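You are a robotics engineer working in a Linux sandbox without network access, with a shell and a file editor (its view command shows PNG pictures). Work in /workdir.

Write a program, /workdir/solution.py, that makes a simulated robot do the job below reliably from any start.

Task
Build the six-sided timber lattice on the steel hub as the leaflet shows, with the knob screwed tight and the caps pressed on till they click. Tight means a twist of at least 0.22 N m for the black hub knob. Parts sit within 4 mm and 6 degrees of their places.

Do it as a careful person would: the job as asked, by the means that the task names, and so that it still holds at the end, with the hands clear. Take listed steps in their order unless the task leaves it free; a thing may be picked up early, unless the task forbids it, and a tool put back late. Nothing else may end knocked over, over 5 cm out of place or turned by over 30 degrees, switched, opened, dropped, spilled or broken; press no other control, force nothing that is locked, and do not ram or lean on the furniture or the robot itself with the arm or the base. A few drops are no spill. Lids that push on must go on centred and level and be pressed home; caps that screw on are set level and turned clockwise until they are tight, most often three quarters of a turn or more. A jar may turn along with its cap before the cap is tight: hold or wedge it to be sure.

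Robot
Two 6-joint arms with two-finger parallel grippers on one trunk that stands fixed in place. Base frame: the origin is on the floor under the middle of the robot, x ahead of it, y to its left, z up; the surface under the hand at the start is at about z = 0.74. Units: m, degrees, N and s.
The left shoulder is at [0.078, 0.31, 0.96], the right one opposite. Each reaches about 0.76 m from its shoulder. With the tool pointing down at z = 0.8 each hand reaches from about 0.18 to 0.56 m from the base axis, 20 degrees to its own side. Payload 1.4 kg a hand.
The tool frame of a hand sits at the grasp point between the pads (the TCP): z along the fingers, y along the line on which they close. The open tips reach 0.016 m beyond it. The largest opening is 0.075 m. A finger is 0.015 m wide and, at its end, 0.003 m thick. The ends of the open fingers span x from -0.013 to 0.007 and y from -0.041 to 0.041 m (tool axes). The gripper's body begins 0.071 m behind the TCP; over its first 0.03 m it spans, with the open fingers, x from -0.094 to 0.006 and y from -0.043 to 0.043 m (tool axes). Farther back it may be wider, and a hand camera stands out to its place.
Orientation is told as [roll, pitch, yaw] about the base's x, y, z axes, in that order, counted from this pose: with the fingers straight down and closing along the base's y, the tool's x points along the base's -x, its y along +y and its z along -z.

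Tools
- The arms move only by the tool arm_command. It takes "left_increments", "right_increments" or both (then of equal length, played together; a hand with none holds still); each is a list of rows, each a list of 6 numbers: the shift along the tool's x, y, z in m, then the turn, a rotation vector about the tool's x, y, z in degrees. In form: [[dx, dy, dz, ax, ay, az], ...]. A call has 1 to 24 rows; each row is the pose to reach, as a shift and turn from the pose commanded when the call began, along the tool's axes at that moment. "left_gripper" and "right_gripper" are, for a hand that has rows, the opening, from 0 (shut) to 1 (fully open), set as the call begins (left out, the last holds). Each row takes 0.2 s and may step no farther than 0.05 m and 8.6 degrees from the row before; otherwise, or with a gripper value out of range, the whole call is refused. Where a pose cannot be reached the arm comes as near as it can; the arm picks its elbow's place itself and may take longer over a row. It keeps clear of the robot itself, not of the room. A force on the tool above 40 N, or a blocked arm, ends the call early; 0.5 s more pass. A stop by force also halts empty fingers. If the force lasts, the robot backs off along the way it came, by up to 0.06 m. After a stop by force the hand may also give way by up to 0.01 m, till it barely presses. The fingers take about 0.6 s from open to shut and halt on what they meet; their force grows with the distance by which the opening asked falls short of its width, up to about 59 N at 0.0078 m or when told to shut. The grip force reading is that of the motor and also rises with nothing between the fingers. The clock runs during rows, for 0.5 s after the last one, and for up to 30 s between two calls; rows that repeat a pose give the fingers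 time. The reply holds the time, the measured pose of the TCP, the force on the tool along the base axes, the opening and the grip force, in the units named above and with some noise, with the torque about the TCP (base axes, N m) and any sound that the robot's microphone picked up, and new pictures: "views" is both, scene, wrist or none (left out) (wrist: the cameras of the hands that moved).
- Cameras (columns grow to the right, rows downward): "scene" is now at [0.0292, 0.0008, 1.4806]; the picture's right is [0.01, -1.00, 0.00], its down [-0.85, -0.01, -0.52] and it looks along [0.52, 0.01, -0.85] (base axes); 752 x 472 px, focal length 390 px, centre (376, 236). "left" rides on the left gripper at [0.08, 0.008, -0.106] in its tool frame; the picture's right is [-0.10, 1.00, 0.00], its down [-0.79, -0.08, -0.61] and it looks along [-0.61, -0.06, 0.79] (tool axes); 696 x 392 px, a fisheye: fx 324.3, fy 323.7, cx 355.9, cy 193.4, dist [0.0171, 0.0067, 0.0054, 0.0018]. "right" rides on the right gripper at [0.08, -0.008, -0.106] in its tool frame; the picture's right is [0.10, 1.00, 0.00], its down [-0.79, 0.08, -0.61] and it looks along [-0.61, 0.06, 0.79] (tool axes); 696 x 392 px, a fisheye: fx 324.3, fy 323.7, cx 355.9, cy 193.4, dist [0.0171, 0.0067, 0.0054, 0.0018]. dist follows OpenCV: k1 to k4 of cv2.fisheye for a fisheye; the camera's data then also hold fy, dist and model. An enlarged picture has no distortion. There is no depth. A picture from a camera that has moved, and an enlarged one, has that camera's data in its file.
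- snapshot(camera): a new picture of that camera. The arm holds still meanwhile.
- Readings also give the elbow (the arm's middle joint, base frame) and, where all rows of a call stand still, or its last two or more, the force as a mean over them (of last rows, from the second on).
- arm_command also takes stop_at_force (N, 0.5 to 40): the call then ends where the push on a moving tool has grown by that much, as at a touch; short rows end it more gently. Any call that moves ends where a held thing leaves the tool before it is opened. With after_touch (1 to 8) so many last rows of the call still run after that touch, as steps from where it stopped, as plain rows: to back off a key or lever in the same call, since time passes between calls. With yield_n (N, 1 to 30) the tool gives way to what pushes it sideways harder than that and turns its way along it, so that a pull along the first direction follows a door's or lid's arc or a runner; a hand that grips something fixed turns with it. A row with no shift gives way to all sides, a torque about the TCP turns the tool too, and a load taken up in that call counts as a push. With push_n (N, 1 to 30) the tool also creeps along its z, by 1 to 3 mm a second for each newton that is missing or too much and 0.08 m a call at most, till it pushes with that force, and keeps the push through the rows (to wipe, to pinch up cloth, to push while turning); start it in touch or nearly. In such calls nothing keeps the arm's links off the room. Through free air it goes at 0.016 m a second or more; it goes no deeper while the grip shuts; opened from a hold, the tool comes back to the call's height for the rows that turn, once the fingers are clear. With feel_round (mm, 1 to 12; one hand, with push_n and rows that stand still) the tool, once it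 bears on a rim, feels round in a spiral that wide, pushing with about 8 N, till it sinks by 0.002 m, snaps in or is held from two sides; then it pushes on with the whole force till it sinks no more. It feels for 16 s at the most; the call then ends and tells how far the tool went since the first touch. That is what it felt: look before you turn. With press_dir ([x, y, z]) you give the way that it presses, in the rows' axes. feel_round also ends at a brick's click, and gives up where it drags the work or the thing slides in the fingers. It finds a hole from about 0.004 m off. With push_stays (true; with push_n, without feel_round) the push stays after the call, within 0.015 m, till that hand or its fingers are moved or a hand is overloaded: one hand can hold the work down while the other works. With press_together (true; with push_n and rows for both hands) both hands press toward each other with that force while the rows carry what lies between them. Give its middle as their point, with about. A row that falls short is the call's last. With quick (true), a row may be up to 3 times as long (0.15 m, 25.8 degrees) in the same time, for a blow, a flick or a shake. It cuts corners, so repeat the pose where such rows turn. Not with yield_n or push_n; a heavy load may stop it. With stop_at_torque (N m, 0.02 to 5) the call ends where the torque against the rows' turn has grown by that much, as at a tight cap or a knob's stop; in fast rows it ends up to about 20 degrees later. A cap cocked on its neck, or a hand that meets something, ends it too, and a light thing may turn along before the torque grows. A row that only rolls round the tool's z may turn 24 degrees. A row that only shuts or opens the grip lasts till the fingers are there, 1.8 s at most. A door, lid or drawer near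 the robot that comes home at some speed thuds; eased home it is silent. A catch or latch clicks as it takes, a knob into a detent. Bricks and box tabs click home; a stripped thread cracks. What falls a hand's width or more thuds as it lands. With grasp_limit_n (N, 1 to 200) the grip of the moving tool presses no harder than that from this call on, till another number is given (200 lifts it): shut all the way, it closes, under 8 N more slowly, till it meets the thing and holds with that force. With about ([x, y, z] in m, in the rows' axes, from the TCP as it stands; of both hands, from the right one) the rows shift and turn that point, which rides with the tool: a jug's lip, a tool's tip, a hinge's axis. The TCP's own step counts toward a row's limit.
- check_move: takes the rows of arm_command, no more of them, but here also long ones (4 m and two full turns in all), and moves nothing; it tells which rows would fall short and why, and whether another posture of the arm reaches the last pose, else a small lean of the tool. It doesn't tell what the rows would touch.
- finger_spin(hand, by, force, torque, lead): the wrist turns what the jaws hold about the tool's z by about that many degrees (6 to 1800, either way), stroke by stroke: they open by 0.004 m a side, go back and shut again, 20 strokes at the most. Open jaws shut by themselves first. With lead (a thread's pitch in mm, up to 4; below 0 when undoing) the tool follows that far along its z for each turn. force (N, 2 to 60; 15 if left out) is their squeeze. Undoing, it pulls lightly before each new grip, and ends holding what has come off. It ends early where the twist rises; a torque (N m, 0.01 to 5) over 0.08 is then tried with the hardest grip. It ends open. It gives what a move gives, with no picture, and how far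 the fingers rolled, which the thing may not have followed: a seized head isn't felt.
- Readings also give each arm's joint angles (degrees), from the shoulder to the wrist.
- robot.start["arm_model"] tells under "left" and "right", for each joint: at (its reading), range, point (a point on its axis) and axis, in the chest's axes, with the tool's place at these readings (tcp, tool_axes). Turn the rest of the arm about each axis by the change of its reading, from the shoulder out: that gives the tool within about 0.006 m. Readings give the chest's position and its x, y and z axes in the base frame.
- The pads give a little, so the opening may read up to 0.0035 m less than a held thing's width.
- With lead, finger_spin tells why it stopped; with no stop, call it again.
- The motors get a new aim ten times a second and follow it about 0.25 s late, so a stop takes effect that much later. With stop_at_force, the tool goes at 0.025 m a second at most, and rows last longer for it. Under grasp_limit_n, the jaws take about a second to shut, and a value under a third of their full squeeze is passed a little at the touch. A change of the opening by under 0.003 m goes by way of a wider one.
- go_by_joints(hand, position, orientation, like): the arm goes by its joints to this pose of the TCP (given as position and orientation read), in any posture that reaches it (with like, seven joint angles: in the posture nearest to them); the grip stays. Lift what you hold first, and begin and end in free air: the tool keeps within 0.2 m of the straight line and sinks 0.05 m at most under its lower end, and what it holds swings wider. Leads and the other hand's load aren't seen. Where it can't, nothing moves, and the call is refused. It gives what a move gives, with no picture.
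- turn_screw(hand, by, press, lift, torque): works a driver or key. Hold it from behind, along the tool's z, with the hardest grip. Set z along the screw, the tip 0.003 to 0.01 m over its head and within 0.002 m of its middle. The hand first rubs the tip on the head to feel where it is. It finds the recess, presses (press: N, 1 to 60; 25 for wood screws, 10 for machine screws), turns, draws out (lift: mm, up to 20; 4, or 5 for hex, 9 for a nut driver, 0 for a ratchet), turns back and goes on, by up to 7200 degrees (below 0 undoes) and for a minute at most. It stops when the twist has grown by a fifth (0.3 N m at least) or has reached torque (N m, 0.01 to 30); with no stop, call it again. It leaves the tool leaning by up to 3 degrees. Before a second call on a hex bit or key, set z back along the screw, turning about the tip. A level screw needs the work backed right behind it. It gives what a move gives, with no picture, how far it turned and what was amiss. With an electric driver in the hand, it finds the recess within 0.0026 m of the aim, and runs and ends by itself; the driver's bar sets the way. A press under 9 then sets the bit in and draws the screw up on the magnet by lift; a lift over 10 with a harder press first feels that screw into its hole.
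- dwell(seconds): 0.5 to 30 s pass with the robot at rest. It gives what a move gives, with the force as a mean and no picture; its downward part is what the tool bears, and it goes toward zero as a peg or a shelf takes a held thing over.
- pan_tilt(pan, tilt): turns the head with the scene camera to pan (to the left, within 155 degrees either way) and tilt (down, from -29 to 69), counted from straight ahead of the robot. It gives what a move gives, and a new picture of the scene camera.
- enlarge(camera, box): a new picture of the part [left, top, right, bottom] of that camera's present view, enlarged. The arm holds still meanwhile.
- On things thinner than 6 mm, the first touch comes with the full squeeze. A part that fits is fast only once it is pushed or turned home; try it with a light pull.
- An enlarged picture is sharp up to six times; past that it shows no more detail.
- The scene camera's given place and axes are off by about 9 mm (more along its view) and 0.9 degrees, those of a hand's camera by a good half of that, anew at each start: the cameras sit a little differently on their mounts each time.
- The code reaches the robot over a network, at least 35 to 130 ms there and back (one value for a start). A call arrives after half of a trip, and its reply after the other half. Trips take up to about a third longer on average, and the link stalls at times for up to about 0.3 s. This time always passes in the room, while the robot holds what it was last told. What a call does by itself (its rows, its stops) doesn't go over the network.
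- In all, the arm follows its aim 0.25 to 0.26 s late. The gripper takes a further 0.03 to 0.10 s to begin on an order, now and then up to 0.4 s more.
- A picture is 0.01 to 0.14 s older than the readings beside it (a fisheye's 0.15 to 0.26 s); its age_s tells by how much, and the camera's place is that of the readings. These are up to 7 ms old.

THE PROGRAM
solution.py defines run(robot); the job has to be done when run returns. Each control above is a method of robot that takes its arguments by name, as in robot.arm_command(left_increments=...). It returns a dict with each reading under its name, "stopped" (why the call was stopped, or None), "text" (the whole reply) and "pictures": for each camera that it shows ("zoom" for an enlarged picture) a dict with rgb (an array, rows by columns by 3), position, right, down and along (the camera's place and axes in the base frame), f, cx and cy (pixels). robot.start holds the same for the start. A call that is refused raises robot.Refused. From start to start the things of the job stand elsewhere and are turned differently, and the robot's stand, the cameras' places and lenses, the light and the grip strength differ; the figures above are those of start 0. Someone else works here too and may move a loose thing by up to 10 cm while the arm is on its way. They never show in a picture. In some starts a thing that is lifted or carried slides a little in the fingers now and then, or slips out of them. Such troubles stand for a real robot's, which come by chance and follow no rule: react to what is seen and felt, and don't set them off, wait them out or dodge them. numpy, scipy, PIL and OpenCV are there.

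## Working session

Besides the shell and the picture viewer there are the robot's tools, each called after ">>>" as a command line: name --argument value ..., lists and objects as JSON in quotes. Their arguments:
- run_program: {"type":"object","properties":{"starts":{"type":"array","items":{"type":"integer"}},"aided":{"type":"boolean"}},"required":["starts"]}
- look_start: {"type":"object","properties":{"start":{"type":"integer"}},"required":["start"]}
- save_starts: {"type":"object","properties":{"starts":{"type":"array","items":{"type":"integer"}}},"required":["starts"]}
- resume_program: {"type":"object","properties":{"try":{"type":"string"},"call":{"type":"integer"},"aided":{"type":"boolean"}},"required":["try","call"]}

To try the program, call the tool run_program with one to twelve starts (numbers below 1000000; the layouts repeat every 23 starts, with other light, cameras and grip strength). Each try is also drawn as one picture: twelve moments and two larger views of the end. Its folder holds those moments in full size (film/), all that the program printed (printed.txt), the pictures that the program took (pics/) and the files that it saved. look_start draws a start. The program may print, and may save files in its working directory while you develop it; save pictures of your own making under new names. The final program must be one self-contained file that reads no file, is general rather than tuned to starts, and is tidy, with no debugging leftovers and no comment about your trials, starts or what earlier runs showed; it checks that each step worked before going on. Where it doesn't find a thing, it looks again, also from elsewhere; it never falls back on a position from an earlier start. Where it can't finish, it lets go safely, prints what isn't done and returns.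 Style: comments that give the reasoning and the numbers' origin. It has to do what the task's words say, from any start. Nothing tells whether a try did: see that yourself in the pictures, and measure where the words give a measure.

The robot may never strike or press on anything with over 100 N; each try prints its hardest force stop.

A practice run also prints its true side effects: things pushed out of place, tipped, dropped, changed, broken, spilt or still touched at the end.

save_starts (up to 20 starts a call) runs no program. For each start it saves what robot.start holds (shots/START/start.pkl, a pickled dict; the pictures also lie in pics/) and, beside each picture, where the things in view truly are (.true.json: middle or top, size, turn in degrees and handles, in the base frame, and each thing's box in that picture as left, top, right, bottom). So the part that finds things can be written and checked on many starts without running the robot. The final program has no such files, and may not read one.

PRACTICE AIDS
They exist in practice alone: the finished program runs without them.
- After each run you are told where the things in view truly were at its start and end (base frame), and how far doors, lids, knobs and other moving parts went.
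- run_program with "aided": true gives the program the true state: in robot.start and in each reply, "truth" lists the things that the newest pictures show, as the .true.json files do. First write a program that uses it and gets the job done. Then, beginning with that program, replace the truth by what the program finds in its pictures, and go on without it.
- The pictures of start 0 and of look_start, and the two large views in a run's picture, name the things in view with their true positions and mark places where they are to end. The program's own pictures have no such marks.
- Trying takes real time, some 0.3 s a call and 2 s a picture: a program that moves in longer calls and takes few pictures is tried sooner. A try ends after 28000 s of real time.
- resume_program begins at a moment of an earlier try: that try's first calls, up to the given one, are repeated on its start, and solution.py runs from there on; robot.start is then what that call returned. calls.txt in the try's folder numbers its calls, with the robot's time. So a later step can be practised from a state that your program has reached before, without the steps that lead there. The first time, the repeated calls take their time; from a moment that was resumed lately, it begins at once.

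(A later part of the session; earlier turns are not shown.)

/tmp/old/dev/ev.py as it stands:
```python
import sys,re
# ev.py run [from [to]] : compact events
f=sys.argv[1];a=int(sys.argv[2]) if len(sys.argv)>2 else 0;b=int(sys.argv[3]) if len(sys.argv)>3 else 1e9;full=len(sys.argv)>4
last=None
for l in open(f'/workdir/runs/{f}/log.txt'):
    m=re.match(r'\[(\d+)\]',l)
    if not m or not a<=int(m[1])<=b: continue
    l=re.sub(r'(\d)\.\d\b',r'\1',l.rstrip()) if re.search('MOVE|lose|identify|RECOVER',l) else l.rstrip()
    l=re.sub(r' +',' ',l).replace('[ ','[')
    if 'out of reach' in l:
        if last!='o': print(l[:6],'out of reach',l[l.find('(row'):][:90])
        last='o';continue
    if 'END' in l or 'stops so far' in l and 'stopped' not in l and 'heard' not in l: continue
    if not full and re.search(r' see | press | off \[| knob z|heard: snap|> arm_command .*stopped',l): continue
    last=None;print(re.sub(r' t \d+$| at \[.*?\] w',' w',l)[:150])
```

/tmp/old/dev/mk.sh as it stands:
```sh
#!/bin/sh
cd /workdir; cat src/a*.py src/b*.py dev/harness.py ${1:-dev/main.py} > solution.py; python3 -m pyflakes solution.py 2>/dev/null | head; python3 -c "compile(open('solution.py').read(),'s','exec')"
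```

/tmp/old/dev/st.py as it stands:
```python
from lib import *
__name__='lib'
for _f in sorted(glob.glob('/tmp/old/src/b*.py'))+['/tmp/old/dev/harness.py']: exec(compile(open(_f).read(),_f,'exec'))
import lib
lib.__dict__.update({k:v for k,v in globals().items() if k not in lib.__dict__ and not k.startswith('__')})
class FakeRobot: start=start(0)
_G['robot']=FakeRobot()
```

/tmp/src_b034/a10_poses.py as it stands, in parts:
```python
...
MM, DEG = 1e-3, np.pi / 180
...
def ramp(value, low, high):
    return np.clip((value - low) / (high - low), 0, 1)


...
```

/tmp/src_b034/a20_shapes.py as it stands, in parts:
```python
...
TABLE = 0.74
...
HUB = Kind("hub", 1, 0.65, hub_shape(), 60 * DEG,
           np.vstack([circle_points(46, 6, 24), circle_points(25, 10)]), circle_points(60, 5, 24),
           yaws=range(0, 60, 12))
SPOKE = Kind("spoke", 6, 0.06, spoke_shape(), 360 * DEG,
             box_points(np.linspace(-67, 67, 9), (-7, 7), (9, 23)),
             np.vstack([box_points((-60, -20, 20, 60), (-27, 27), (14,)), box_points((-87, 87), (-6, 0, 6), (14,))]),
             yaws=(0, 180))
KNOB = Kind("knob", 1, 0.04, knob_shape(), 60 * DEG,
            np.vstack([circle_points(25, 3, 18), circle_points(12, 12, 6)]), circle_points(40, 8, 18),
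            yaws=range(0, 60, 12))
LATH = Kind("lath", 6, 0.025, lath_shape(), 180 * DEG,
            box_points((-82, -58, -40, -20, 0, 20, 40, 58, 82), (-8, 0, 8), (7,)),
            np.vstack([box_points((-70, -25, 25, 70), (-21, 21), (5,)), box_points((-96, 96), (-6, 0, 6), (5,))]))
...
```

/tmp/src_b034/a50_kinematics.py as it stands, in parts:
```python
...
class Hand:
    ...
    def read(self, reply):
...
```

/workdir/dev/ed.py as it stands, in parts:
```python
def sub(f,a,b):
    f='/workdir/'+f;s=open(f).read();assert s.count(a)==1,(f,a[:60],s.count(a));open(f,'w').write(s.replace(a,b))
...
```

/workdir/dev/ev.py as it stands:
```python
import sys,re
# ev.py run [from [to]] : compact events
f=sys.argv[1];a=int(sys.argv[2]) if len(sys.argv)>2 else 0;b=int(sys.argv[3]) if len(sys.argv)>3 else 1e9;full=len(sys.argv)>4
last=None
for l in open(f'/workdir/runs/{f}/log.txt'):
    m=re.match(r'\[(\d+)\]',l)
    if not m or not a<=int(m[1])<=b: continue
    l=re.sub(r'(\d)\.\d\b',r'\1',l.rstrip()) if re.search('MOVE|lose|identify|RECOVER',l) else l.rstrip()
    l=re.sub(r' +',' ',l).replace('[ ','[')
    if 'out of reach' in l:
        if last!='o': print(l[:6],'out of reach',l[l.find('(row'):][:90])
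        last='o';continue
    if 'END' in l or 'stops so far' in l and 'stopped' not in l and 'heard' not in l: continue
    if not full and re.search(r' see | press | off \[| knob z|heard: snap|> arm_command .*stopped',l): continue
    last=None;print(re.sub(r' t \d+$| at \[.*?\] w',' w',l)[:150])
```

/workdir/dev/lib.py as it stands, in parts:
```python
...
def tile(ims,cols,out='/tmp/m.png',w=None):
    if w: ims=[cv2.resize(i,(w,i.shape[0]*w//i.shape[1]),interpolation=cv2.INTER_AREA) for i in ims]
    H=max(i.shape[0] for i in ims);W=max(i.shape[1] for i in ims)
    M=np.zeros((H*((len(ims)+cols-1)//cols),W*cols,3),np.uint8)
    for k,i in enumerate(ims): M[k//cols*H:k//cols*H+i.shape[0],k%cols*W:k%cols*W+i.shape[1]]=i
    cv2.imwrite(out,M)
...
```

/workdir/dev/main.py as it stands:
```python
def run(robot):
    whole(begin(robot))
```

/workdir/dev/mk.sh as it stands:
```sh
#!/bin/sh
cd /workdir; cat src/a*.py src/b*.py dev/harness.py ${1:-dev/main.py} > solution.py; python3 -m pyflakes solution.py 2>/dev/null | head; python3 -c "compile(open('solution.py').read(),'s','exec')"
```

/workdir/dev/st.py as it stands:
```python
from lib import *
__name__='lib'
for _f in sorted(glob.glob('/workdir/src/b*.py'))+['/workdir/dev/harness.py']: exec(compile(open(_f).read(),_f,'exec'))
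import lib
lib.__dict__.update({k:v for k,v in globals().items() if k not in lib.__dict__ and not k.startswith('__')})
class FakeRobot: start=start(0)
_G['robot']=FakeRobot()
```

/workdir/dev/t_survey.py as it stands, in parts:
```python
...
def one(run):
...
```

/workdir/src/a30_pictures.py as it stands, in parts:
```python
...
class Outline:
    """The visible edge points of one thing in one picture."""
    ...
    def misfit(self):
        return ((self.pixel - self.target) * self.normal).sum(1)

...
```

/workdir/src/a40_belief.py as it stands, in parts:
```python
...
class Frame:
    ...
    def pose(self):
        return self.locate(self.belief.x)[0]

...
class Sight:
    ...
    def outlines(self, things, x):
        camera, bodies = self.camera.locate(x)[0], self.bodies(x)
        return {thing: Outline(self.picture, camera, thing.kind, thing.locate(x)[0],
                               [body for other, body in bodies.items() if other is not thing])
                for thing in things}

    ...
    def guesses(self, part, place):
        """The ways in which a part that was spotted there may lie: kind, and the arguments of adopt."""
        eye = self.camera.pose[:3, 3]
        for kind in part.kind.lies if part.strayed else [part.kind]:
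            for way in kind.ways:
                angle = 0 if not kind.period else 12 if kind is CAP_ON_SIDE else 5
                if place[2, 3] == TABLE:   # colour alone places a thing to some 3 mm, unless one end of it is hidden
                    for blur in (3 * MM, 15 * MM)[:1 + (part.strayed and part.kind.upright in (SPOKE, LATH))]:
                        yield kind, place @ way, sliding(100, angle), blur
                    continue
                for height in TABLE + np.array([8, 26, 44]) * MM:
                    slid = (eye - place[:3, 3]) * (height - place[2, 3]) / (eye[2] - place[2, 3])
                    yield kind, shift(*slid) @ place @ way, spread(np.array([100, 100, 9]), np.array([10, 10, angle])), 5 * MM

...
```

```bash
cd /workdir/dev; export OMP_NUM_THREADS=1; J=1 python3 t_survey.py 034_start7{2,3,6} 034_start80 026_start{27,29,31} 033_start56 | grep 'knob\|hub\|spoke \[ *5[89]' | cut -c1-120 | grep -v known; cd ..; for r in 034_start7{2,3,6} 034_start80 026_start{27,29,31} 033_start56; do echo $r; python3 dev/ev.py $r 0 70 | grep 'identify\|ROUND' | head -4 | cut -c1-100; done
```

```text
    hub [433.0 227.6  -8.7] q 0.83 d 0.79
    hub [427.9 219.4  19.2] q 0.41 d 0.31
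    hub [434.7 219.1  20.5] q 0.39 d 0.29
    hub [433.0 226.6  50.8] q 0.75 d 0.74
    hub [433.3 226.2  51.1] q 0.83 d 0.81
    knob [ 507.6 -348.1    2.3] q 0.22 d 0.30
    knob [ 506.2 -347.1    8.4] q 0.25 d 0.29
    knob [ 507.6 -347.9   26.3] q 0.20 d 0.20
    knob [ 507.4 -348.2   38.3] q 0.24 d 0.21
    knob [ 508.4 -348.4   52.5] q 0.24 d 0.28
    hub [520.7  27.5   6.8] q 0.26 d 0.27
    hub [504.8  35.1  12.1] q 0.38 d 0.26
    hub [508.3  13.4  17.3] q 0.27 d 0.26
    hub [522.2  37.1  41.9] q 0.56 d 0.58
    hub [515.6  44.5  42.0] q 0.75 d 0.73
    knob [ 581.2 -130.2    2.0] q 0.27 d 0.34
    knob [ 583.0 -130.8    5.7] q 0.28 d 0.35
    knob [ 582.5 -130.3   22.0] q 0.26 d 0.36
    knob [ 582.9 -130.3   33.2] q 0.20 d 0.22
    knob [ 580.3 -130.0   50.9] q 0.20 d 0.27
    hub [445.2 144.1   6.3] q 0.36 d 0.26
    hub [448.6 141.0   8.9] q 0.38 d 0.26
    hub [446.8 144.6  35.9] q 0.66 d 0.69
    hub [446.7 141.0  36.1] q 0.82 d 0.79
    hub [454.0 133.4  37.0] q 0.59 d 0.53
    knob [617.3 -67.5   0.2] q 0.30 d 0.31
    knob [620.3 -68.9  19.0] q 0.25 d 0.32
    knob [619.4 -68.2  21.5] q 0.26 d 0.37
    knob [615.2 -67.8  26.1] q 0.24 d 0.34
    knob [617.0 -67.0  47.3] q 0.21 d 0.21
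    hub [566.6 -82.8  13.3] q 0.65 d 0.68
    hub [561.2 -87.2  13.6] q 0.71 d 0.76
    hub [563.0 -89.8  13.7] q 0.63 d 0.73
    hub [561.5 -85.4  43.5] q 0.37 d 0.28
    hub [580.9 -90.0  44.8] q 0.29 d 0.27
    knob [ 419.6 -241.1   -0.8] q 0.33 d 0.32
    knob [ 418.5 -240.4   15.5] q 0.39 d 0.48
    knob [ 419.7 -242.3   22.8] q 0.23 d 0.45
    knob [ 419.7 -240.9   30.0] q 0.39 d 0.50
    knob [ 419.6 -241.2   46.1] q 0.26 d 0.32
    hub [547.8  44.1   8.4] q 0.28 d 0.28
    hub [520.8  55.3  11.0] q 0.35 d 0.29
    hub [527.1  57.9  30.6] q 0.39 d 0.35
    hub [525.4  48.2  42.0] q 0.51 d 0.62
    hub [530.1  44.4  42.2] q 0.58 d 0.57
    knob [ 582.8 -136.4    5.1] q 0.28 d 0.42
    knob [ 580.3 -136.5    6.9] q 0.32 d 0.40
    knob [ 581.2 -136.3   22.8] q 0.21 d 0.31
    knob [ 580.8 -135.9   35.6] q 0.26 d 0.30
    knob [ 581.7 -136.3   50.5] q 0.31 d 0.38
    hub [410.6 108.4   0.9] q 0.29 d 0.22
    hub [407.7 113.4   5.0] q 0.28 d 0.22
    hub [416.9 105.1  29.9] q 0.44 d 0.46
    hub [416.6 114.9  29.9] q 0.46 d 0.55
    hub [403.4 110.5  55.5] q 0.28 d 0.19
    knob [ 498.6 -340.4   -0.5] q 0.61 d 0.26
    knob [ 498.7 -340.2   14.7] q 0.62 d 0.26
    knob [ 498.9 -340.1   29.2] q 0.88 d 0.83
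    knob [ 498.2 -340.9   30.1] q 0.86 d 0.80
    knob [ 498.8 -340.6   48.2] q 0.61 d 0.28
    hub [465.4   8.9  -6.6] q 0.86 d 0.82
    hub [453.4   7.9  16.5] q 0.22 d 0.20
    hub [457.4  11.2  23.0] q 0.43 d 0.32
    hub [456.3   6.3  29.4] q 0.22 d 0.19
    hub [464.4   7.4  53.1] q 0.85 d 0.81
    spoke [587.1 230.1  16.2] q 0.42 d 0.68
    spoke [ 589.9  230.0 -163.9] q 0.38 d 0.34
    spoke [597.9 330.6  16.3] q 0.98 d 0.96
    knob [ 335.5 -540.2   -2.8] q 0.62 d 0.25
    knob [ 335.4 -540.7   14.4] q 0.62 d 0.26
    knob [ 335.6 -540.9   25.4] q 0.57 d 0.24
    knob [ 335.3 -541.4   39.9] q 0.46 d 0.36
    knob [ 335.2 -540.7   40.2] q 0.81 d 0.69
    hub [541.7  96.8  -2.1] q 0.23 d 0.26
    hub [520.3  93.2  26.5] q 0.69 d 0.71
    hub [520.5  86.8  26.8] q 0.79 d 0.77
    hub [524.4  81.4  27.2] q 0.61 d 0.63
    hub [539.3  88.0  54.0] q 0.25 d 0.24
    knob [ 543.8 -406.7   -3.4] q 0.21 d 0.29
    knob [ 543.7 -406.5    8.2] q 0.18 d 0.20
    knob [ 545.6 -408.3   24.0] q 0.17 d 0.19
    knob [ 546.5 -409.3   44.3] q 0.17 d 0.23
    knob [ 545.7 -407.7   52.1] q 0.15 d 0.16
034_start72
[43] identify right knob True [506 -350 740] [506 -350 740 0 0 2]
[43] ROUND step 2 missing [] hub [433.0 226.0 50.9] skews []
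[47] identify left lath True [405 20 740] [401 50 740 0 0 99]
[54] ROUND step 2 missing [] hub [432.8 225.7 50.9] skews []
034_start73
[43] identify right knob True [584 -131 740] [586 -130 740 0 0 4]
[43] ROUND step 2 missing [] hub [520.4 49.3 42.1] skews []
034_start76
[43] identify left spoke True [427 570 740] [428 569 740 0 0 47]
[46] identify left knob False [618 -66 740]
[51] identify right knob True [618 -66 740] [619 -64 740 0 0 19]
[51] ROUND step 2 missing [] hub [446.1 140.3 36.2] skews []
034_start80
[43] identify right knob True [423 -244 740] [423 -243 740 0 0 21]
[43] ROUND step 2 missing [] hub [562.6 -88.1 13.5] skews []
026_start27
[43] identify right knob True [584 -130 740] [582 -130 740 0 0 5]
[43] ROUND step 2 missing [] hub [518.9 50.0 42.1] skews []
026_start29
[42] identify left spoke True [630 511 740] [631 511 740 0 0 142]
[42] ROUND step 2 missing [] hub [416.1 119.3 29.8] skews []
[67] ROUND step 2 missing [] hub [490.6 101.9 31.0] skews []
026_start31
[42] identify left spoke True [578 235 740] [577 234 740 0 0 16]
[43] identify left spoke False [619 345 740]
[45] identify left spoke True [589 336 740] [587 336 740 0 0 16]
[45] ROUND step 2 missing [] hub [459.2 15.0 -6.0] skews []
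033_start56
[43] identify right knob True [549 -408 740] [548 -408 740 0 0 52]
[43] ROUND step 2 missing [] hub [518.1 84.7 26.7] skews []
```

```bash
cd /workdir/dev; export OMP_NUM_THREADS=1; cat > /tmp/t3.py <<'E'
import sys
runs=sys.argv[1:];sys.argv=sys.argv[:1]
exec(open('t_survey.py').read())
ims=[]
_j=Outline.judge
def judge(s,place,slack):
    _j(s,place,slack)
    if s.kind is KNOB and s.quality>best[0]:
        hit = ramp(s.trust, 0, 0.5) * ramp(np.abs(s.misfit()) / max(1, slack * s.scale), 1.6, 0.8)
        c=s.pixel.mean(0).astype(int);k=3;h=90
        crop=lambda a:cv2.resize(np.ascontiguousarray(a[c[1]-h:c[1]+h,c[0]-h:c[0]+h]),None,fx=k,fy=k,interpolation=cv2.INTER_CUBIC)
        im=(255*(crop(s.picture.colour[...,::-1]).clip(0,255)/255.)**.7).astype(np.uint8)
        for p,t in zip(s.pixel-c+h,hit): cv2.circle(im,tuple(int(a) for a in np.round(((p+.5)*k-.5)*16)),24,(0,int(255*t),int(255*(1-t))),-1,cv2.LINE_AA,4)
        best[:]=s.quality,im,cv2.cvtColor((crop(s.picture.tones['knob']).clip(0,1)*255).astype(np.uint8),cv2.COLOR_GRAY2BGR)
Outline.judge=judge
a,b=[],[]
for r in runs:
    best=[0,0,0];one(r);a.append(best[1]);b.append(best[2])
tile(a+b,len(a),w=400)
E
PYTHONPATH=$PYTHONPATH:. python3 /tmp/t3.py 034_start72 034_start76 033_start56 026_start29 | cut -c1-80; grep -n -i 'knob' ../src/a20_shapes.py
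```

```text
034_start72 known 19 ref 20 worst 4.0 mm 0.4 deg puzzles [array([ 507.5, -350.5]
034_start76 known 19 ref 20 worst 3.1 mm 0.4 deg puzzles [array([619.6, -69.6])]
033_start56 known 19 ref 20 worst 2.6 mm 0.2 deg puzzles [array([ 544.8, -410.1]
026_start29 known 19 ref 20 worst 2.3 mm 0.2 deg puzzles [array([422.1, 109.1])]
135:KNOB_HEIGHT = 24 * MM
212:def knob_shape():
220:    shape.prism(lobes[::11, :2] * 0.99, under, KNOB_HEIGHT - MM)
271:KNOB = Kind("knob", 1, 0.04, knob_shape(), 60 * DEG,
279:KINDS = HUB, SPOKE, KNOB, LATH, CAP
282:HOLES = {SPOKE: [SPOKE_HOLE * X], KNOB: [0 * X], LATH: [LATH_HOLE * X, -LATH_HOLE * X], CAP: [0 * X]}
```

View /tmp/m.png

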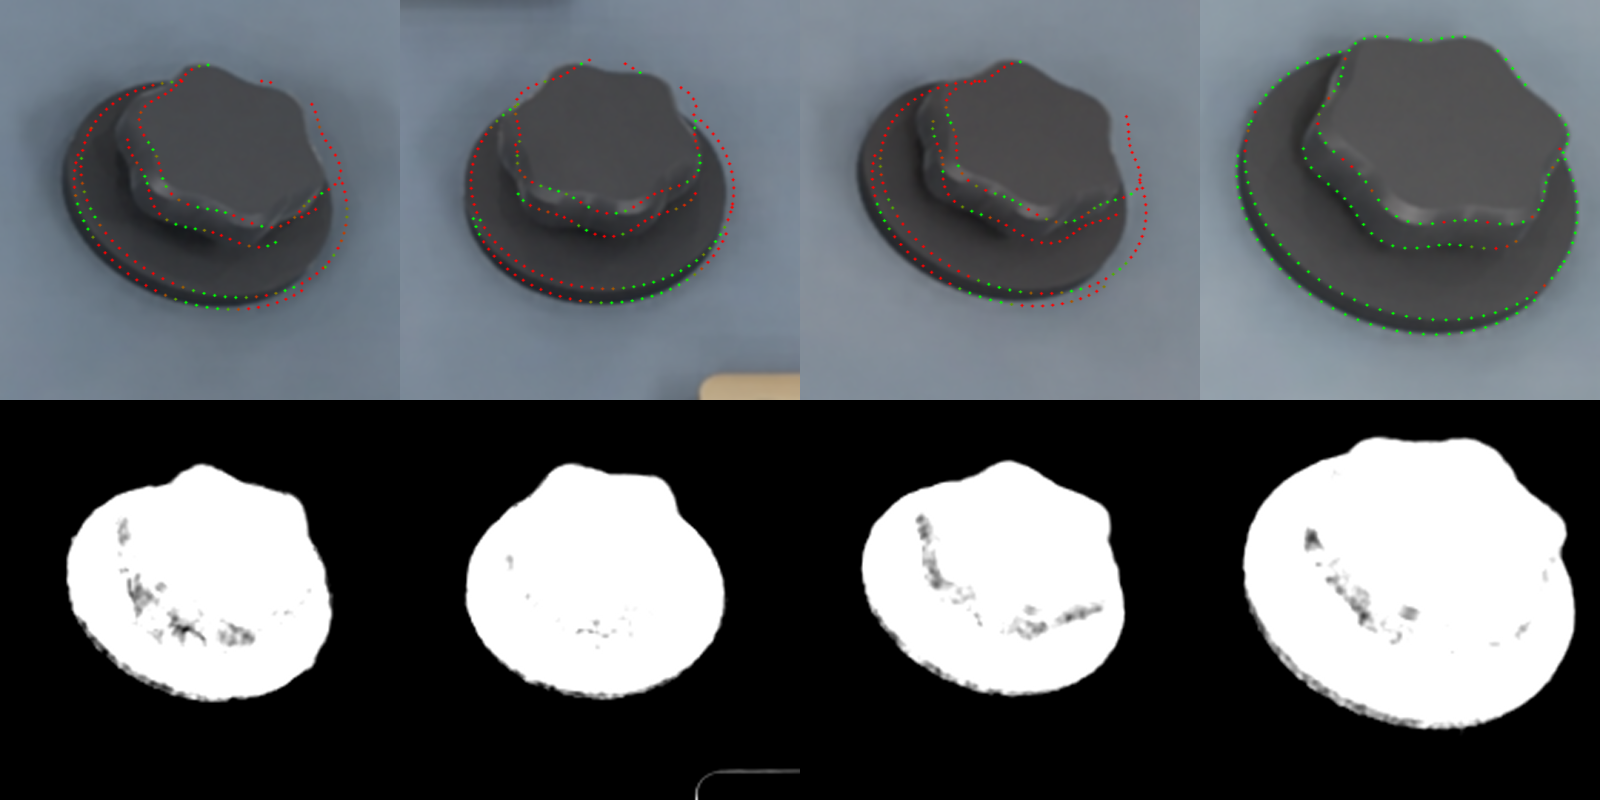

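```bash
cd /workdir/dev; export OMP_NUM_THREADS=1; sed -n 1,128p ../src/a20_shapes.py | grep -n 'def edges' -A32; sed -n 210,226p ../src/a20_shapes.py; sed -n 250,275p ../src/a20_shapes.py; grep -n 'def climb' -A22 ../src/a40_belief.py
```

```text
64:    def edges(self, eye):
65-        """Points, tangents, outward directions (zero unless the point is on the rim of the
66-        main colour), weights and whether they face the eye, all in the thing's own frame."""
67-        point, tangent, one, other, weight, toned = np.split(self.samples, [3, 6, 9, 12, 13], axis=1)
68-        sight = unit(eye - point)
69-        a, b = (one * sight).sum(1), (other * sight).sum(1)
70-        # Beside a face that is seen edge-on there are two edges in one place.
71-        facing = np.maximum(a, b) > 0.12
72-        outward = (one + other) * toned * (np.minimum(a, b) < 0)[:, None]
73-        toward = eye[:2] - self.rods[:, :2]
74-        distance = np.maximum(norm(toward), 1e-6)
75-        half = np.arccos(np.clip(self.rods[:, 3] / distance, 0, 1))
76-        angle = np.tile(np.arctan2(toward[:, 1], toward[:, 0]), 2) + np.r_[half, -half]
77-        side = np.c_[np.cos(angle), np.sin(angle), 0 * angle]
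78-        rods = np.tile(self.rods, (2, 1))
79-        return (np.vstack([point, rods[:, :3] + side * rods[:, 3:4]]),
80-                np.vstack([tangent, 0 * side + UP]), np.vstack([outward, side * rods[:, 5:]]),
81-                np.r_[weight[:, 0], rods[:, 4]], np.r_[facing, np.tile(distance > 0.02, 2)])
82-
83-    def gap(self, points):
84-        """About how far these points (own frame) are outside the thing; never more than they are."""
85-        return np.min([(points @ planes[:, :3].T - planes[:, 3]).max(1) for planes in self.solids], axis=0)
86-
87-    def hides(self, eye, points, grow):
88-        """Which of these points (own frame) lie behind the thing, grown by that much."""
89-        hidden = np.zeros(len(points), bool)
90-        near = np.flatnonzero(norm(np.cross(unit(points - eye), self.middle - eye)) < self.radius + grow)
91-        sight = eye - points[near]
92-        # The first 4 mm don't count: they lie in the point's own countersink or seat.
93-        first = 4 * MM / norm(sight)
94-        for planes in self.solids if len(near) else ():
95-            rate = sight @ planes[:, :3].T
96-            room = planes[:, 3] + grow - points[near] @ planes[:, :3].T
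--
113:    def edges(self, eye):
114-        point, tangent, outward, weight, facing = self.shape.edges(apply(self.back, eye))
115-        return apply(self.place, point), tangent @ self.back[:3, :3], outward @ self.back[:3, :3], weight, facing
116-
117-    def gap(self, points):
118-        return self.shape.gap(apply(self.back, points))
119-
120-    def hides(self, eye, points, grow):
121-        return self.shape.hides(apply(self.back, eye), apply(self.back, points), grow)
122-
123-
124-# ----------------------------------------------------------------------------
125-# The parts. Sizes are measured from enlarged pictures of them; a part's frame
126-# lies in the middle of its underside, with x along it.
127-# ----------------------------------------------------------------------------
128-


def knob_shape():
    """A flange, a neck, and a grip with six lobes, one of them along x."""
    shape, radius, flange, under, shoulder = Shape(), 29 * MM, 5 * MM, 14 * MM, 22 * MM
    shape.rod(0, 0, radius, 0, flange, count=1)
    shape.ring(0, 0, radius, 0, (1, 0), (0, -1), 1, 80)
    shape.ring(0, 0, radius, flange, (1, 0), (0, 1), 0.3, 80)
    angles = np.arange(66) * 2 * np.pi / 66
    lobes = apply(spin(angles), [X])[:, 0] * (20.4 + 1.45 * np.cos(6 * angles))[:, None] * MM
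    shape.prism(lobes[::11, :2] * 0.99, under, KNOB_HEIGHT - MM)
    shape.toned = False
    for a, b in zip(lobes, np.roll(lobes, -1, 0)):
        out = unit(np.cross(b - a, UP))
        shape.line(a + under * UP, b + under * UP, out, -UP, 0.3)
        shape.line(a + shoulder * UP, b + shoulder * UP, out, unit(out + UP), 0.7)
    return shape.done()
        kind.upright, kind.tipping = self, place
        self.lies.append(kind)
        return kind


def box_points(xs, ys, zs):
    return np.transpose(grid(xs, ys, zs)).astype(float)


def circle_points(radius, z, count=12):
    angles = np.arange(count) * 2 * np.pi / count
    return np.c_[radius * np.cos(angles), radius * np.sin(angles), np.full(count, z)]


HUB = Kind("hub", 1, 0.65, hub_shape(), 60 * DEG,
           np.vstack([circle_points(46, 6, 24), circle_points(25, 10)]), circle_points(60, 5, 24),
           yaws=range(0, 60, 12))
SPOKE = Kind("spoke", 6, 0.06, spoke_shape(), 360 * DEG,
             box_points(np.linspace(-67, 67, 9), (-7, 7), (9, 23)),
             np.vstack([box_points((-60, -20, 20, 60), (-27, 27), (14,)), box_points((-87, 87), (-6, 0, 6), (14,))]),
             yaws=(0, 180))
KNOB = Kind("knob", 1, 0.04, knob_shape(), 60 * DEG,
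            np.vstack([circle_points(25, 3, 18), circle_points(12, 12, 6)]), circle_points(40, 8, 18),
            yaws=range(0, 60, 12))
LATH = Kind("lath", 6, 0.025, lath_shape(), 180 * DEG,
            box_points((-82, -58, -40, -20, 0, 20, 40, 58, 82), (-8, 0, 8), (7,)),
118:def climb(score, size, rounds, random):
119-    """Maximise score over a standard normal of that size, by sampling ever closer round the best."""
120-    mean, root = np.zeros(size), np.eye(size)
121-    for level in rounds:
122-        tries = mean + random.standard_normal((min(400 * size, 3000), size)) @ root.T
123-        best = tries[np.argsort(0.004 * np.square(tries).sum(1) - score(tries, level))[:15 + 3 * size]]
124-        mean = best[:8].mean(0)
125-        root = np.linalg.cholesky(np.atleast_2d(np.cov(best.T)) * 1.5 + 1e-8 * np.eye(size))
126-    return mean
127-
128-
129-class Sight:
130-    """A picture in which things are fitted; what fits goes into the belief."""
131-
132-    GOOD = 0.5     # true fits have 0.6 to 0.95 of their points on edges, false ones under 0.4
133-    SLACK = 0.35   # mm by which a true outline may be off its edge
134-
135-    def __init__(self, picture, camera, things, screens):
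136-        self.picture, self.camera, self.belief = picture, camera, camera.belief
137-        self.things = things       # all that may be in view
138-        self.screens = screens     # the frames and shapes of what only hides things
139-        self.random = np.random.default_rng(0)
140-
```

```bash
cd /workdir/dev; export OMP_NUM_THREADS=1; cat > /tmp/t4.py <<'E'
import sys
runs=sys.argv[1:];sys.argv=sys.argv[:1]
exec(open('t_survey.py').read())
def wrapm(name):
    old=getattr(Sight,name)
    def new(s,outlines,rates,doubt):
        r=old(s,outlines,rates,doubt)
        t=list(outlines)[0]
        if t.kind is KNOB:
            o=outlines[t];print('  ',name,'doubt %.1f'%doubt,'rim',o.rim.sum(),'of',len(o),'pix',o.pixel.mean(0),'move',(o.flow@rates[0]@r).mean(0),'r',r)
        return r
    setattr(Sight,name,new)
wrapm('by_colour');wrapm('by_edges')
_j=Outline.judge
def judge(s,place,slack):
    _j(s,place,slack)
    if s.kind is KNOB:
        m=s.picture.tones['knob']>.5;c=s.pixel.mean(0).astype(int);m=m[c[1]-90:c[1]+90,c[0]-90:c[0]+90];xs=np.flatnonzero(m.any(0))+c[0]-90;ys=np.flatnonzero(m.any(1))+c[1]-90
        print('q %.2f'%s.quality,'left/bottom off',s.pixel[:,0].min()-xs[0],s.pixel[:,1].max()-ys[-1])
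Outline.judge=judge
for r in runs: one(r)
E
PYTHONPATH=$PYTHONPATH:. python3 /tmp/t4.py 034_start72 | cut -c1-150
```

```text
   by_colour doubt 6.4 rim 60 of 184 pix [373.1 245.6] move [-10.1  -3.3] r [0.6 1.5 0.1]
   by_edges doubt 3.0 rim 60 of 184 pix [363.0 242.3] move [-1.5  3.1] r [ 1.1 -0.4]
q 0.22 left/bottom off 2.855589329428369 3.2241986322518414
   by_colour doubt 6.4 rim 57 of 178 pix [373.2 246.3] move [-9.6 -3.2] r [ 0.6  1.5 -0.1]
   by_edges doubt 3.0 rim 57 of 178 pix [363.5 243.1] move [-1.6  2.5] r [ 1.0 -0.2]
q 0.25 left/bottom off 2.849439850240117 3.700069100844587
   by_colour doubt 6.4 rim 58 of 175 pix [372.7 246.4] move [-9.5 -3.1] r [ 0.6  1.5 -0.3]
   by_edges doubt 3.0 rim 58 of 175 pix [363.2 243.2] move [-1.4  2.3] r [ 0.9 -0.1]
q 0.20 left/bottom off 3.0321215398046775 3.6244895820977376
   by_colour doubt 6.4 rim 58 of 179 pix [372.8 245.7] move [-9.9 -3.3] r [0.5 1.6 0.1]
   by_edges doubt 3.0 rim 58 of 179 pix [362.9 242.4] move [-1.1  2.7] r [ 1.0 -0.3]
q 0.24 left/bottom off 3.471494958101914 3.445017862581892
   by_colour doubt 6.4 rim 60 of 183 pix [372.6 246.0] move [-9.8 -3.2] r [ 0.7  1.4 -0.0]
   by_edges doubt 3.0 rim 60 of 183 pix [362.8 242.8] move [-1.6  2.3] r [ 0.9 -0.2]
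q 0.24 left/bottom off 3.3590054374473652 3.2787744416094142
034_start72 known 19 ref 20 worst 4.0 mm 0.4 deg puzzles [array([ 507.5, -350.5])] ['knob'] []
```

```bash
cd /workdir; cat > /tmp/e.py <<'E'
from ed import *
sub('src/a40_belief.py','''                if place[2, 3] == TABLE:   # colour alone places a thing to some 3 mm, unless one end of it is hidden
                    for blur in (3 * MM, 15 * MM)[:1 + (part.strayed and part.kind.upright in (SPOKE, LATH))]:
''','''                if place[2, 3] == TABLE:
                    for blur in blurs:
''')
sub('src/a40_belief.py','''        eye = self.camera.pose[:3, 3]
        for kind in part.kind.lies''','''        eye = self.camera.pose[:3, 3]
        # Colour alone places a thing to some 3 mm, and a broad and tall one, seen at a slant, to 7 mm.
        blurs = [3 * MM] + [7 * MM] * (part.kind in (HUB, KNOB))
        blurs += [15 * MM] * (part.strayed and part.kind in (SPOKE, LATH))   # one end of a fallen bar may be hidden
        for kind in part.kind.lies''')
E
PYTHONPATH=$PYTHONPATH:dev python3 /tmp/e.py; grep -n 'def guesses' -A22 src/a40_belief.py; cd dev; export OMP_NUM_THREADS=1; (python3 t_survey.py $(cd ../runs; ls -d 034_start* 026_start2*) > /tmp/s1.txt 2>&1 &  python3 t_survey.py $(cd ../runs; ls -d 033_start* 026_start3*) > /tmp/s2.txt 2>&1; wait); cat /tmp/s1.txt /tmp/s2.txt | grep -v 'known 20.*\[\] \[\] \[\]$' | cut -c1-220; cat /tmp/s1.txt /tmp/s2.txt | wc -l
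```

```text
303:    def guesses(self, part, place):
304-        """The ways in which a part that was spotted there may lie: kind, and the arguments of adopt."""
305-        eye = self.camera.pose[:3, 3]
306-        # Colour alone places a thing to some 3 mm, and a broad and tall one, seen at a slant, to 7 mm.
307-        blurs = [3 * MM] + [7 * MM] * (part.kind in (HUB, KNOB))
308-        blurs += [15 * MM] * (part.strayed and part.kind in (SPOKE, LATH))   # one end of a fallen bar may be hidden
309-        for kind in part.kind.lies if part.strayed else [part.kind]:
310-            for way in kind.ways:
311-                angle = 0 if not kind.period else 12 if kind is CAP_ON_SIDE else 5
312-                if place[2, 3] == TABLE:
313-                    for blur in blurs:
314-                        yield kind, place @ way, sliding(100, angle), blur
315-                    continue
316-                for height in TABLE + np.array([8, 26, 44]) * MM:
317-                    slid = (eye - place[:3, 3]) * (height - place[2, 3]) / (eye[2] - place[2, 3])
318-                    yield kind, shift(*slid) @ place @ way, spread(np.array([100, 100, 9]), np.array([10, 10, angle])), 5 * MM
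319-
320-    def borne(self, part, x):
321-        """Whether the part would rest on something in this state, rather than float or stick in it."""
322-        place = part.locate(x)[0]
323-        points, core = apply(place, part.kind.shape.points), apply(place, part.kind.core)
324-        gaps = [points[:, 2].min() - TABLE]
325-        for thing in self.things:
034_start69 known 20 ref 19 worst 2.1 mm 2.6 deg puzzles [] [] [('spoke', array([ 817.3,  223.9, -145.0]))]
034_start71 known 20 ref 20 worst 6.4 mm 180.0 deg puzzles [] [] [('turn', 'spoke', array([746.0, 256.5, 105.4]), array([751.7, 255.7, -74.6]))]
026_start31 known 19 ref 20 worst 9.8 mm 0.6 deg puzzles [array([590.4, 231.8])] ['spoke'] []
026_start32 known 20 ref 20 worst 3.5 mm 6.5 deg puzzles [] [] [('turn', 'knob', array([ 496.5, -643.1,   19.9]), array([ 499.5, -645.0,   26.4]))]
026_start33 known 20 ref 20 worst 2.8 mm 9.4 deg puzzles [] [] [('turn', 'knob', array([ 546.0, -404.6,   -6.4]), array([ 547.7, -406.4,    3.0]))]
033_start55 known 20 ref 20 worst 2.2 mm 6.1 deg puzzles [] [] [('turn', 'knob', array([ 499.7, -649.8,   20.2]), array([ 498.1, -650.4,   26.3]))]
36
```

```bash
cd /workdir; sh dev/mk.sh; python3 dev/names.py solution.py; rm -rf /tmp/src_b035; cp -r src /tmp/src_b035; awk 'length>135' src/*.py | head
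```

```text
attrs? ['Refused', '__self__', '_reconstructor', 'as_matrix', 'as_rotvec', 'basename', 'default_rng', 'equations', 'format_exc', 'from_euler', 'from_matrix', 'getrusage', 'head_hues', 'ru_maxrss', 'suppress']
unused? ['carry', 'mount', 'persistent_id', 'persistent_load', 'reducer_override', 'rel', 'run', 'screw']
        return 100 * (ramp(self.nearest_site() - sites[:, 0, 3], 0.001, 0.02) + ramp(np.maximum(-depth, -between_ends), 0.21, 0.15) ** 2)
                    if arm.reach(tools)[1].min() > 2 * DEG and self.room.hand_gaps(arm, tools, table.widths[grasp], [part]).min() > 3 * MM:
```

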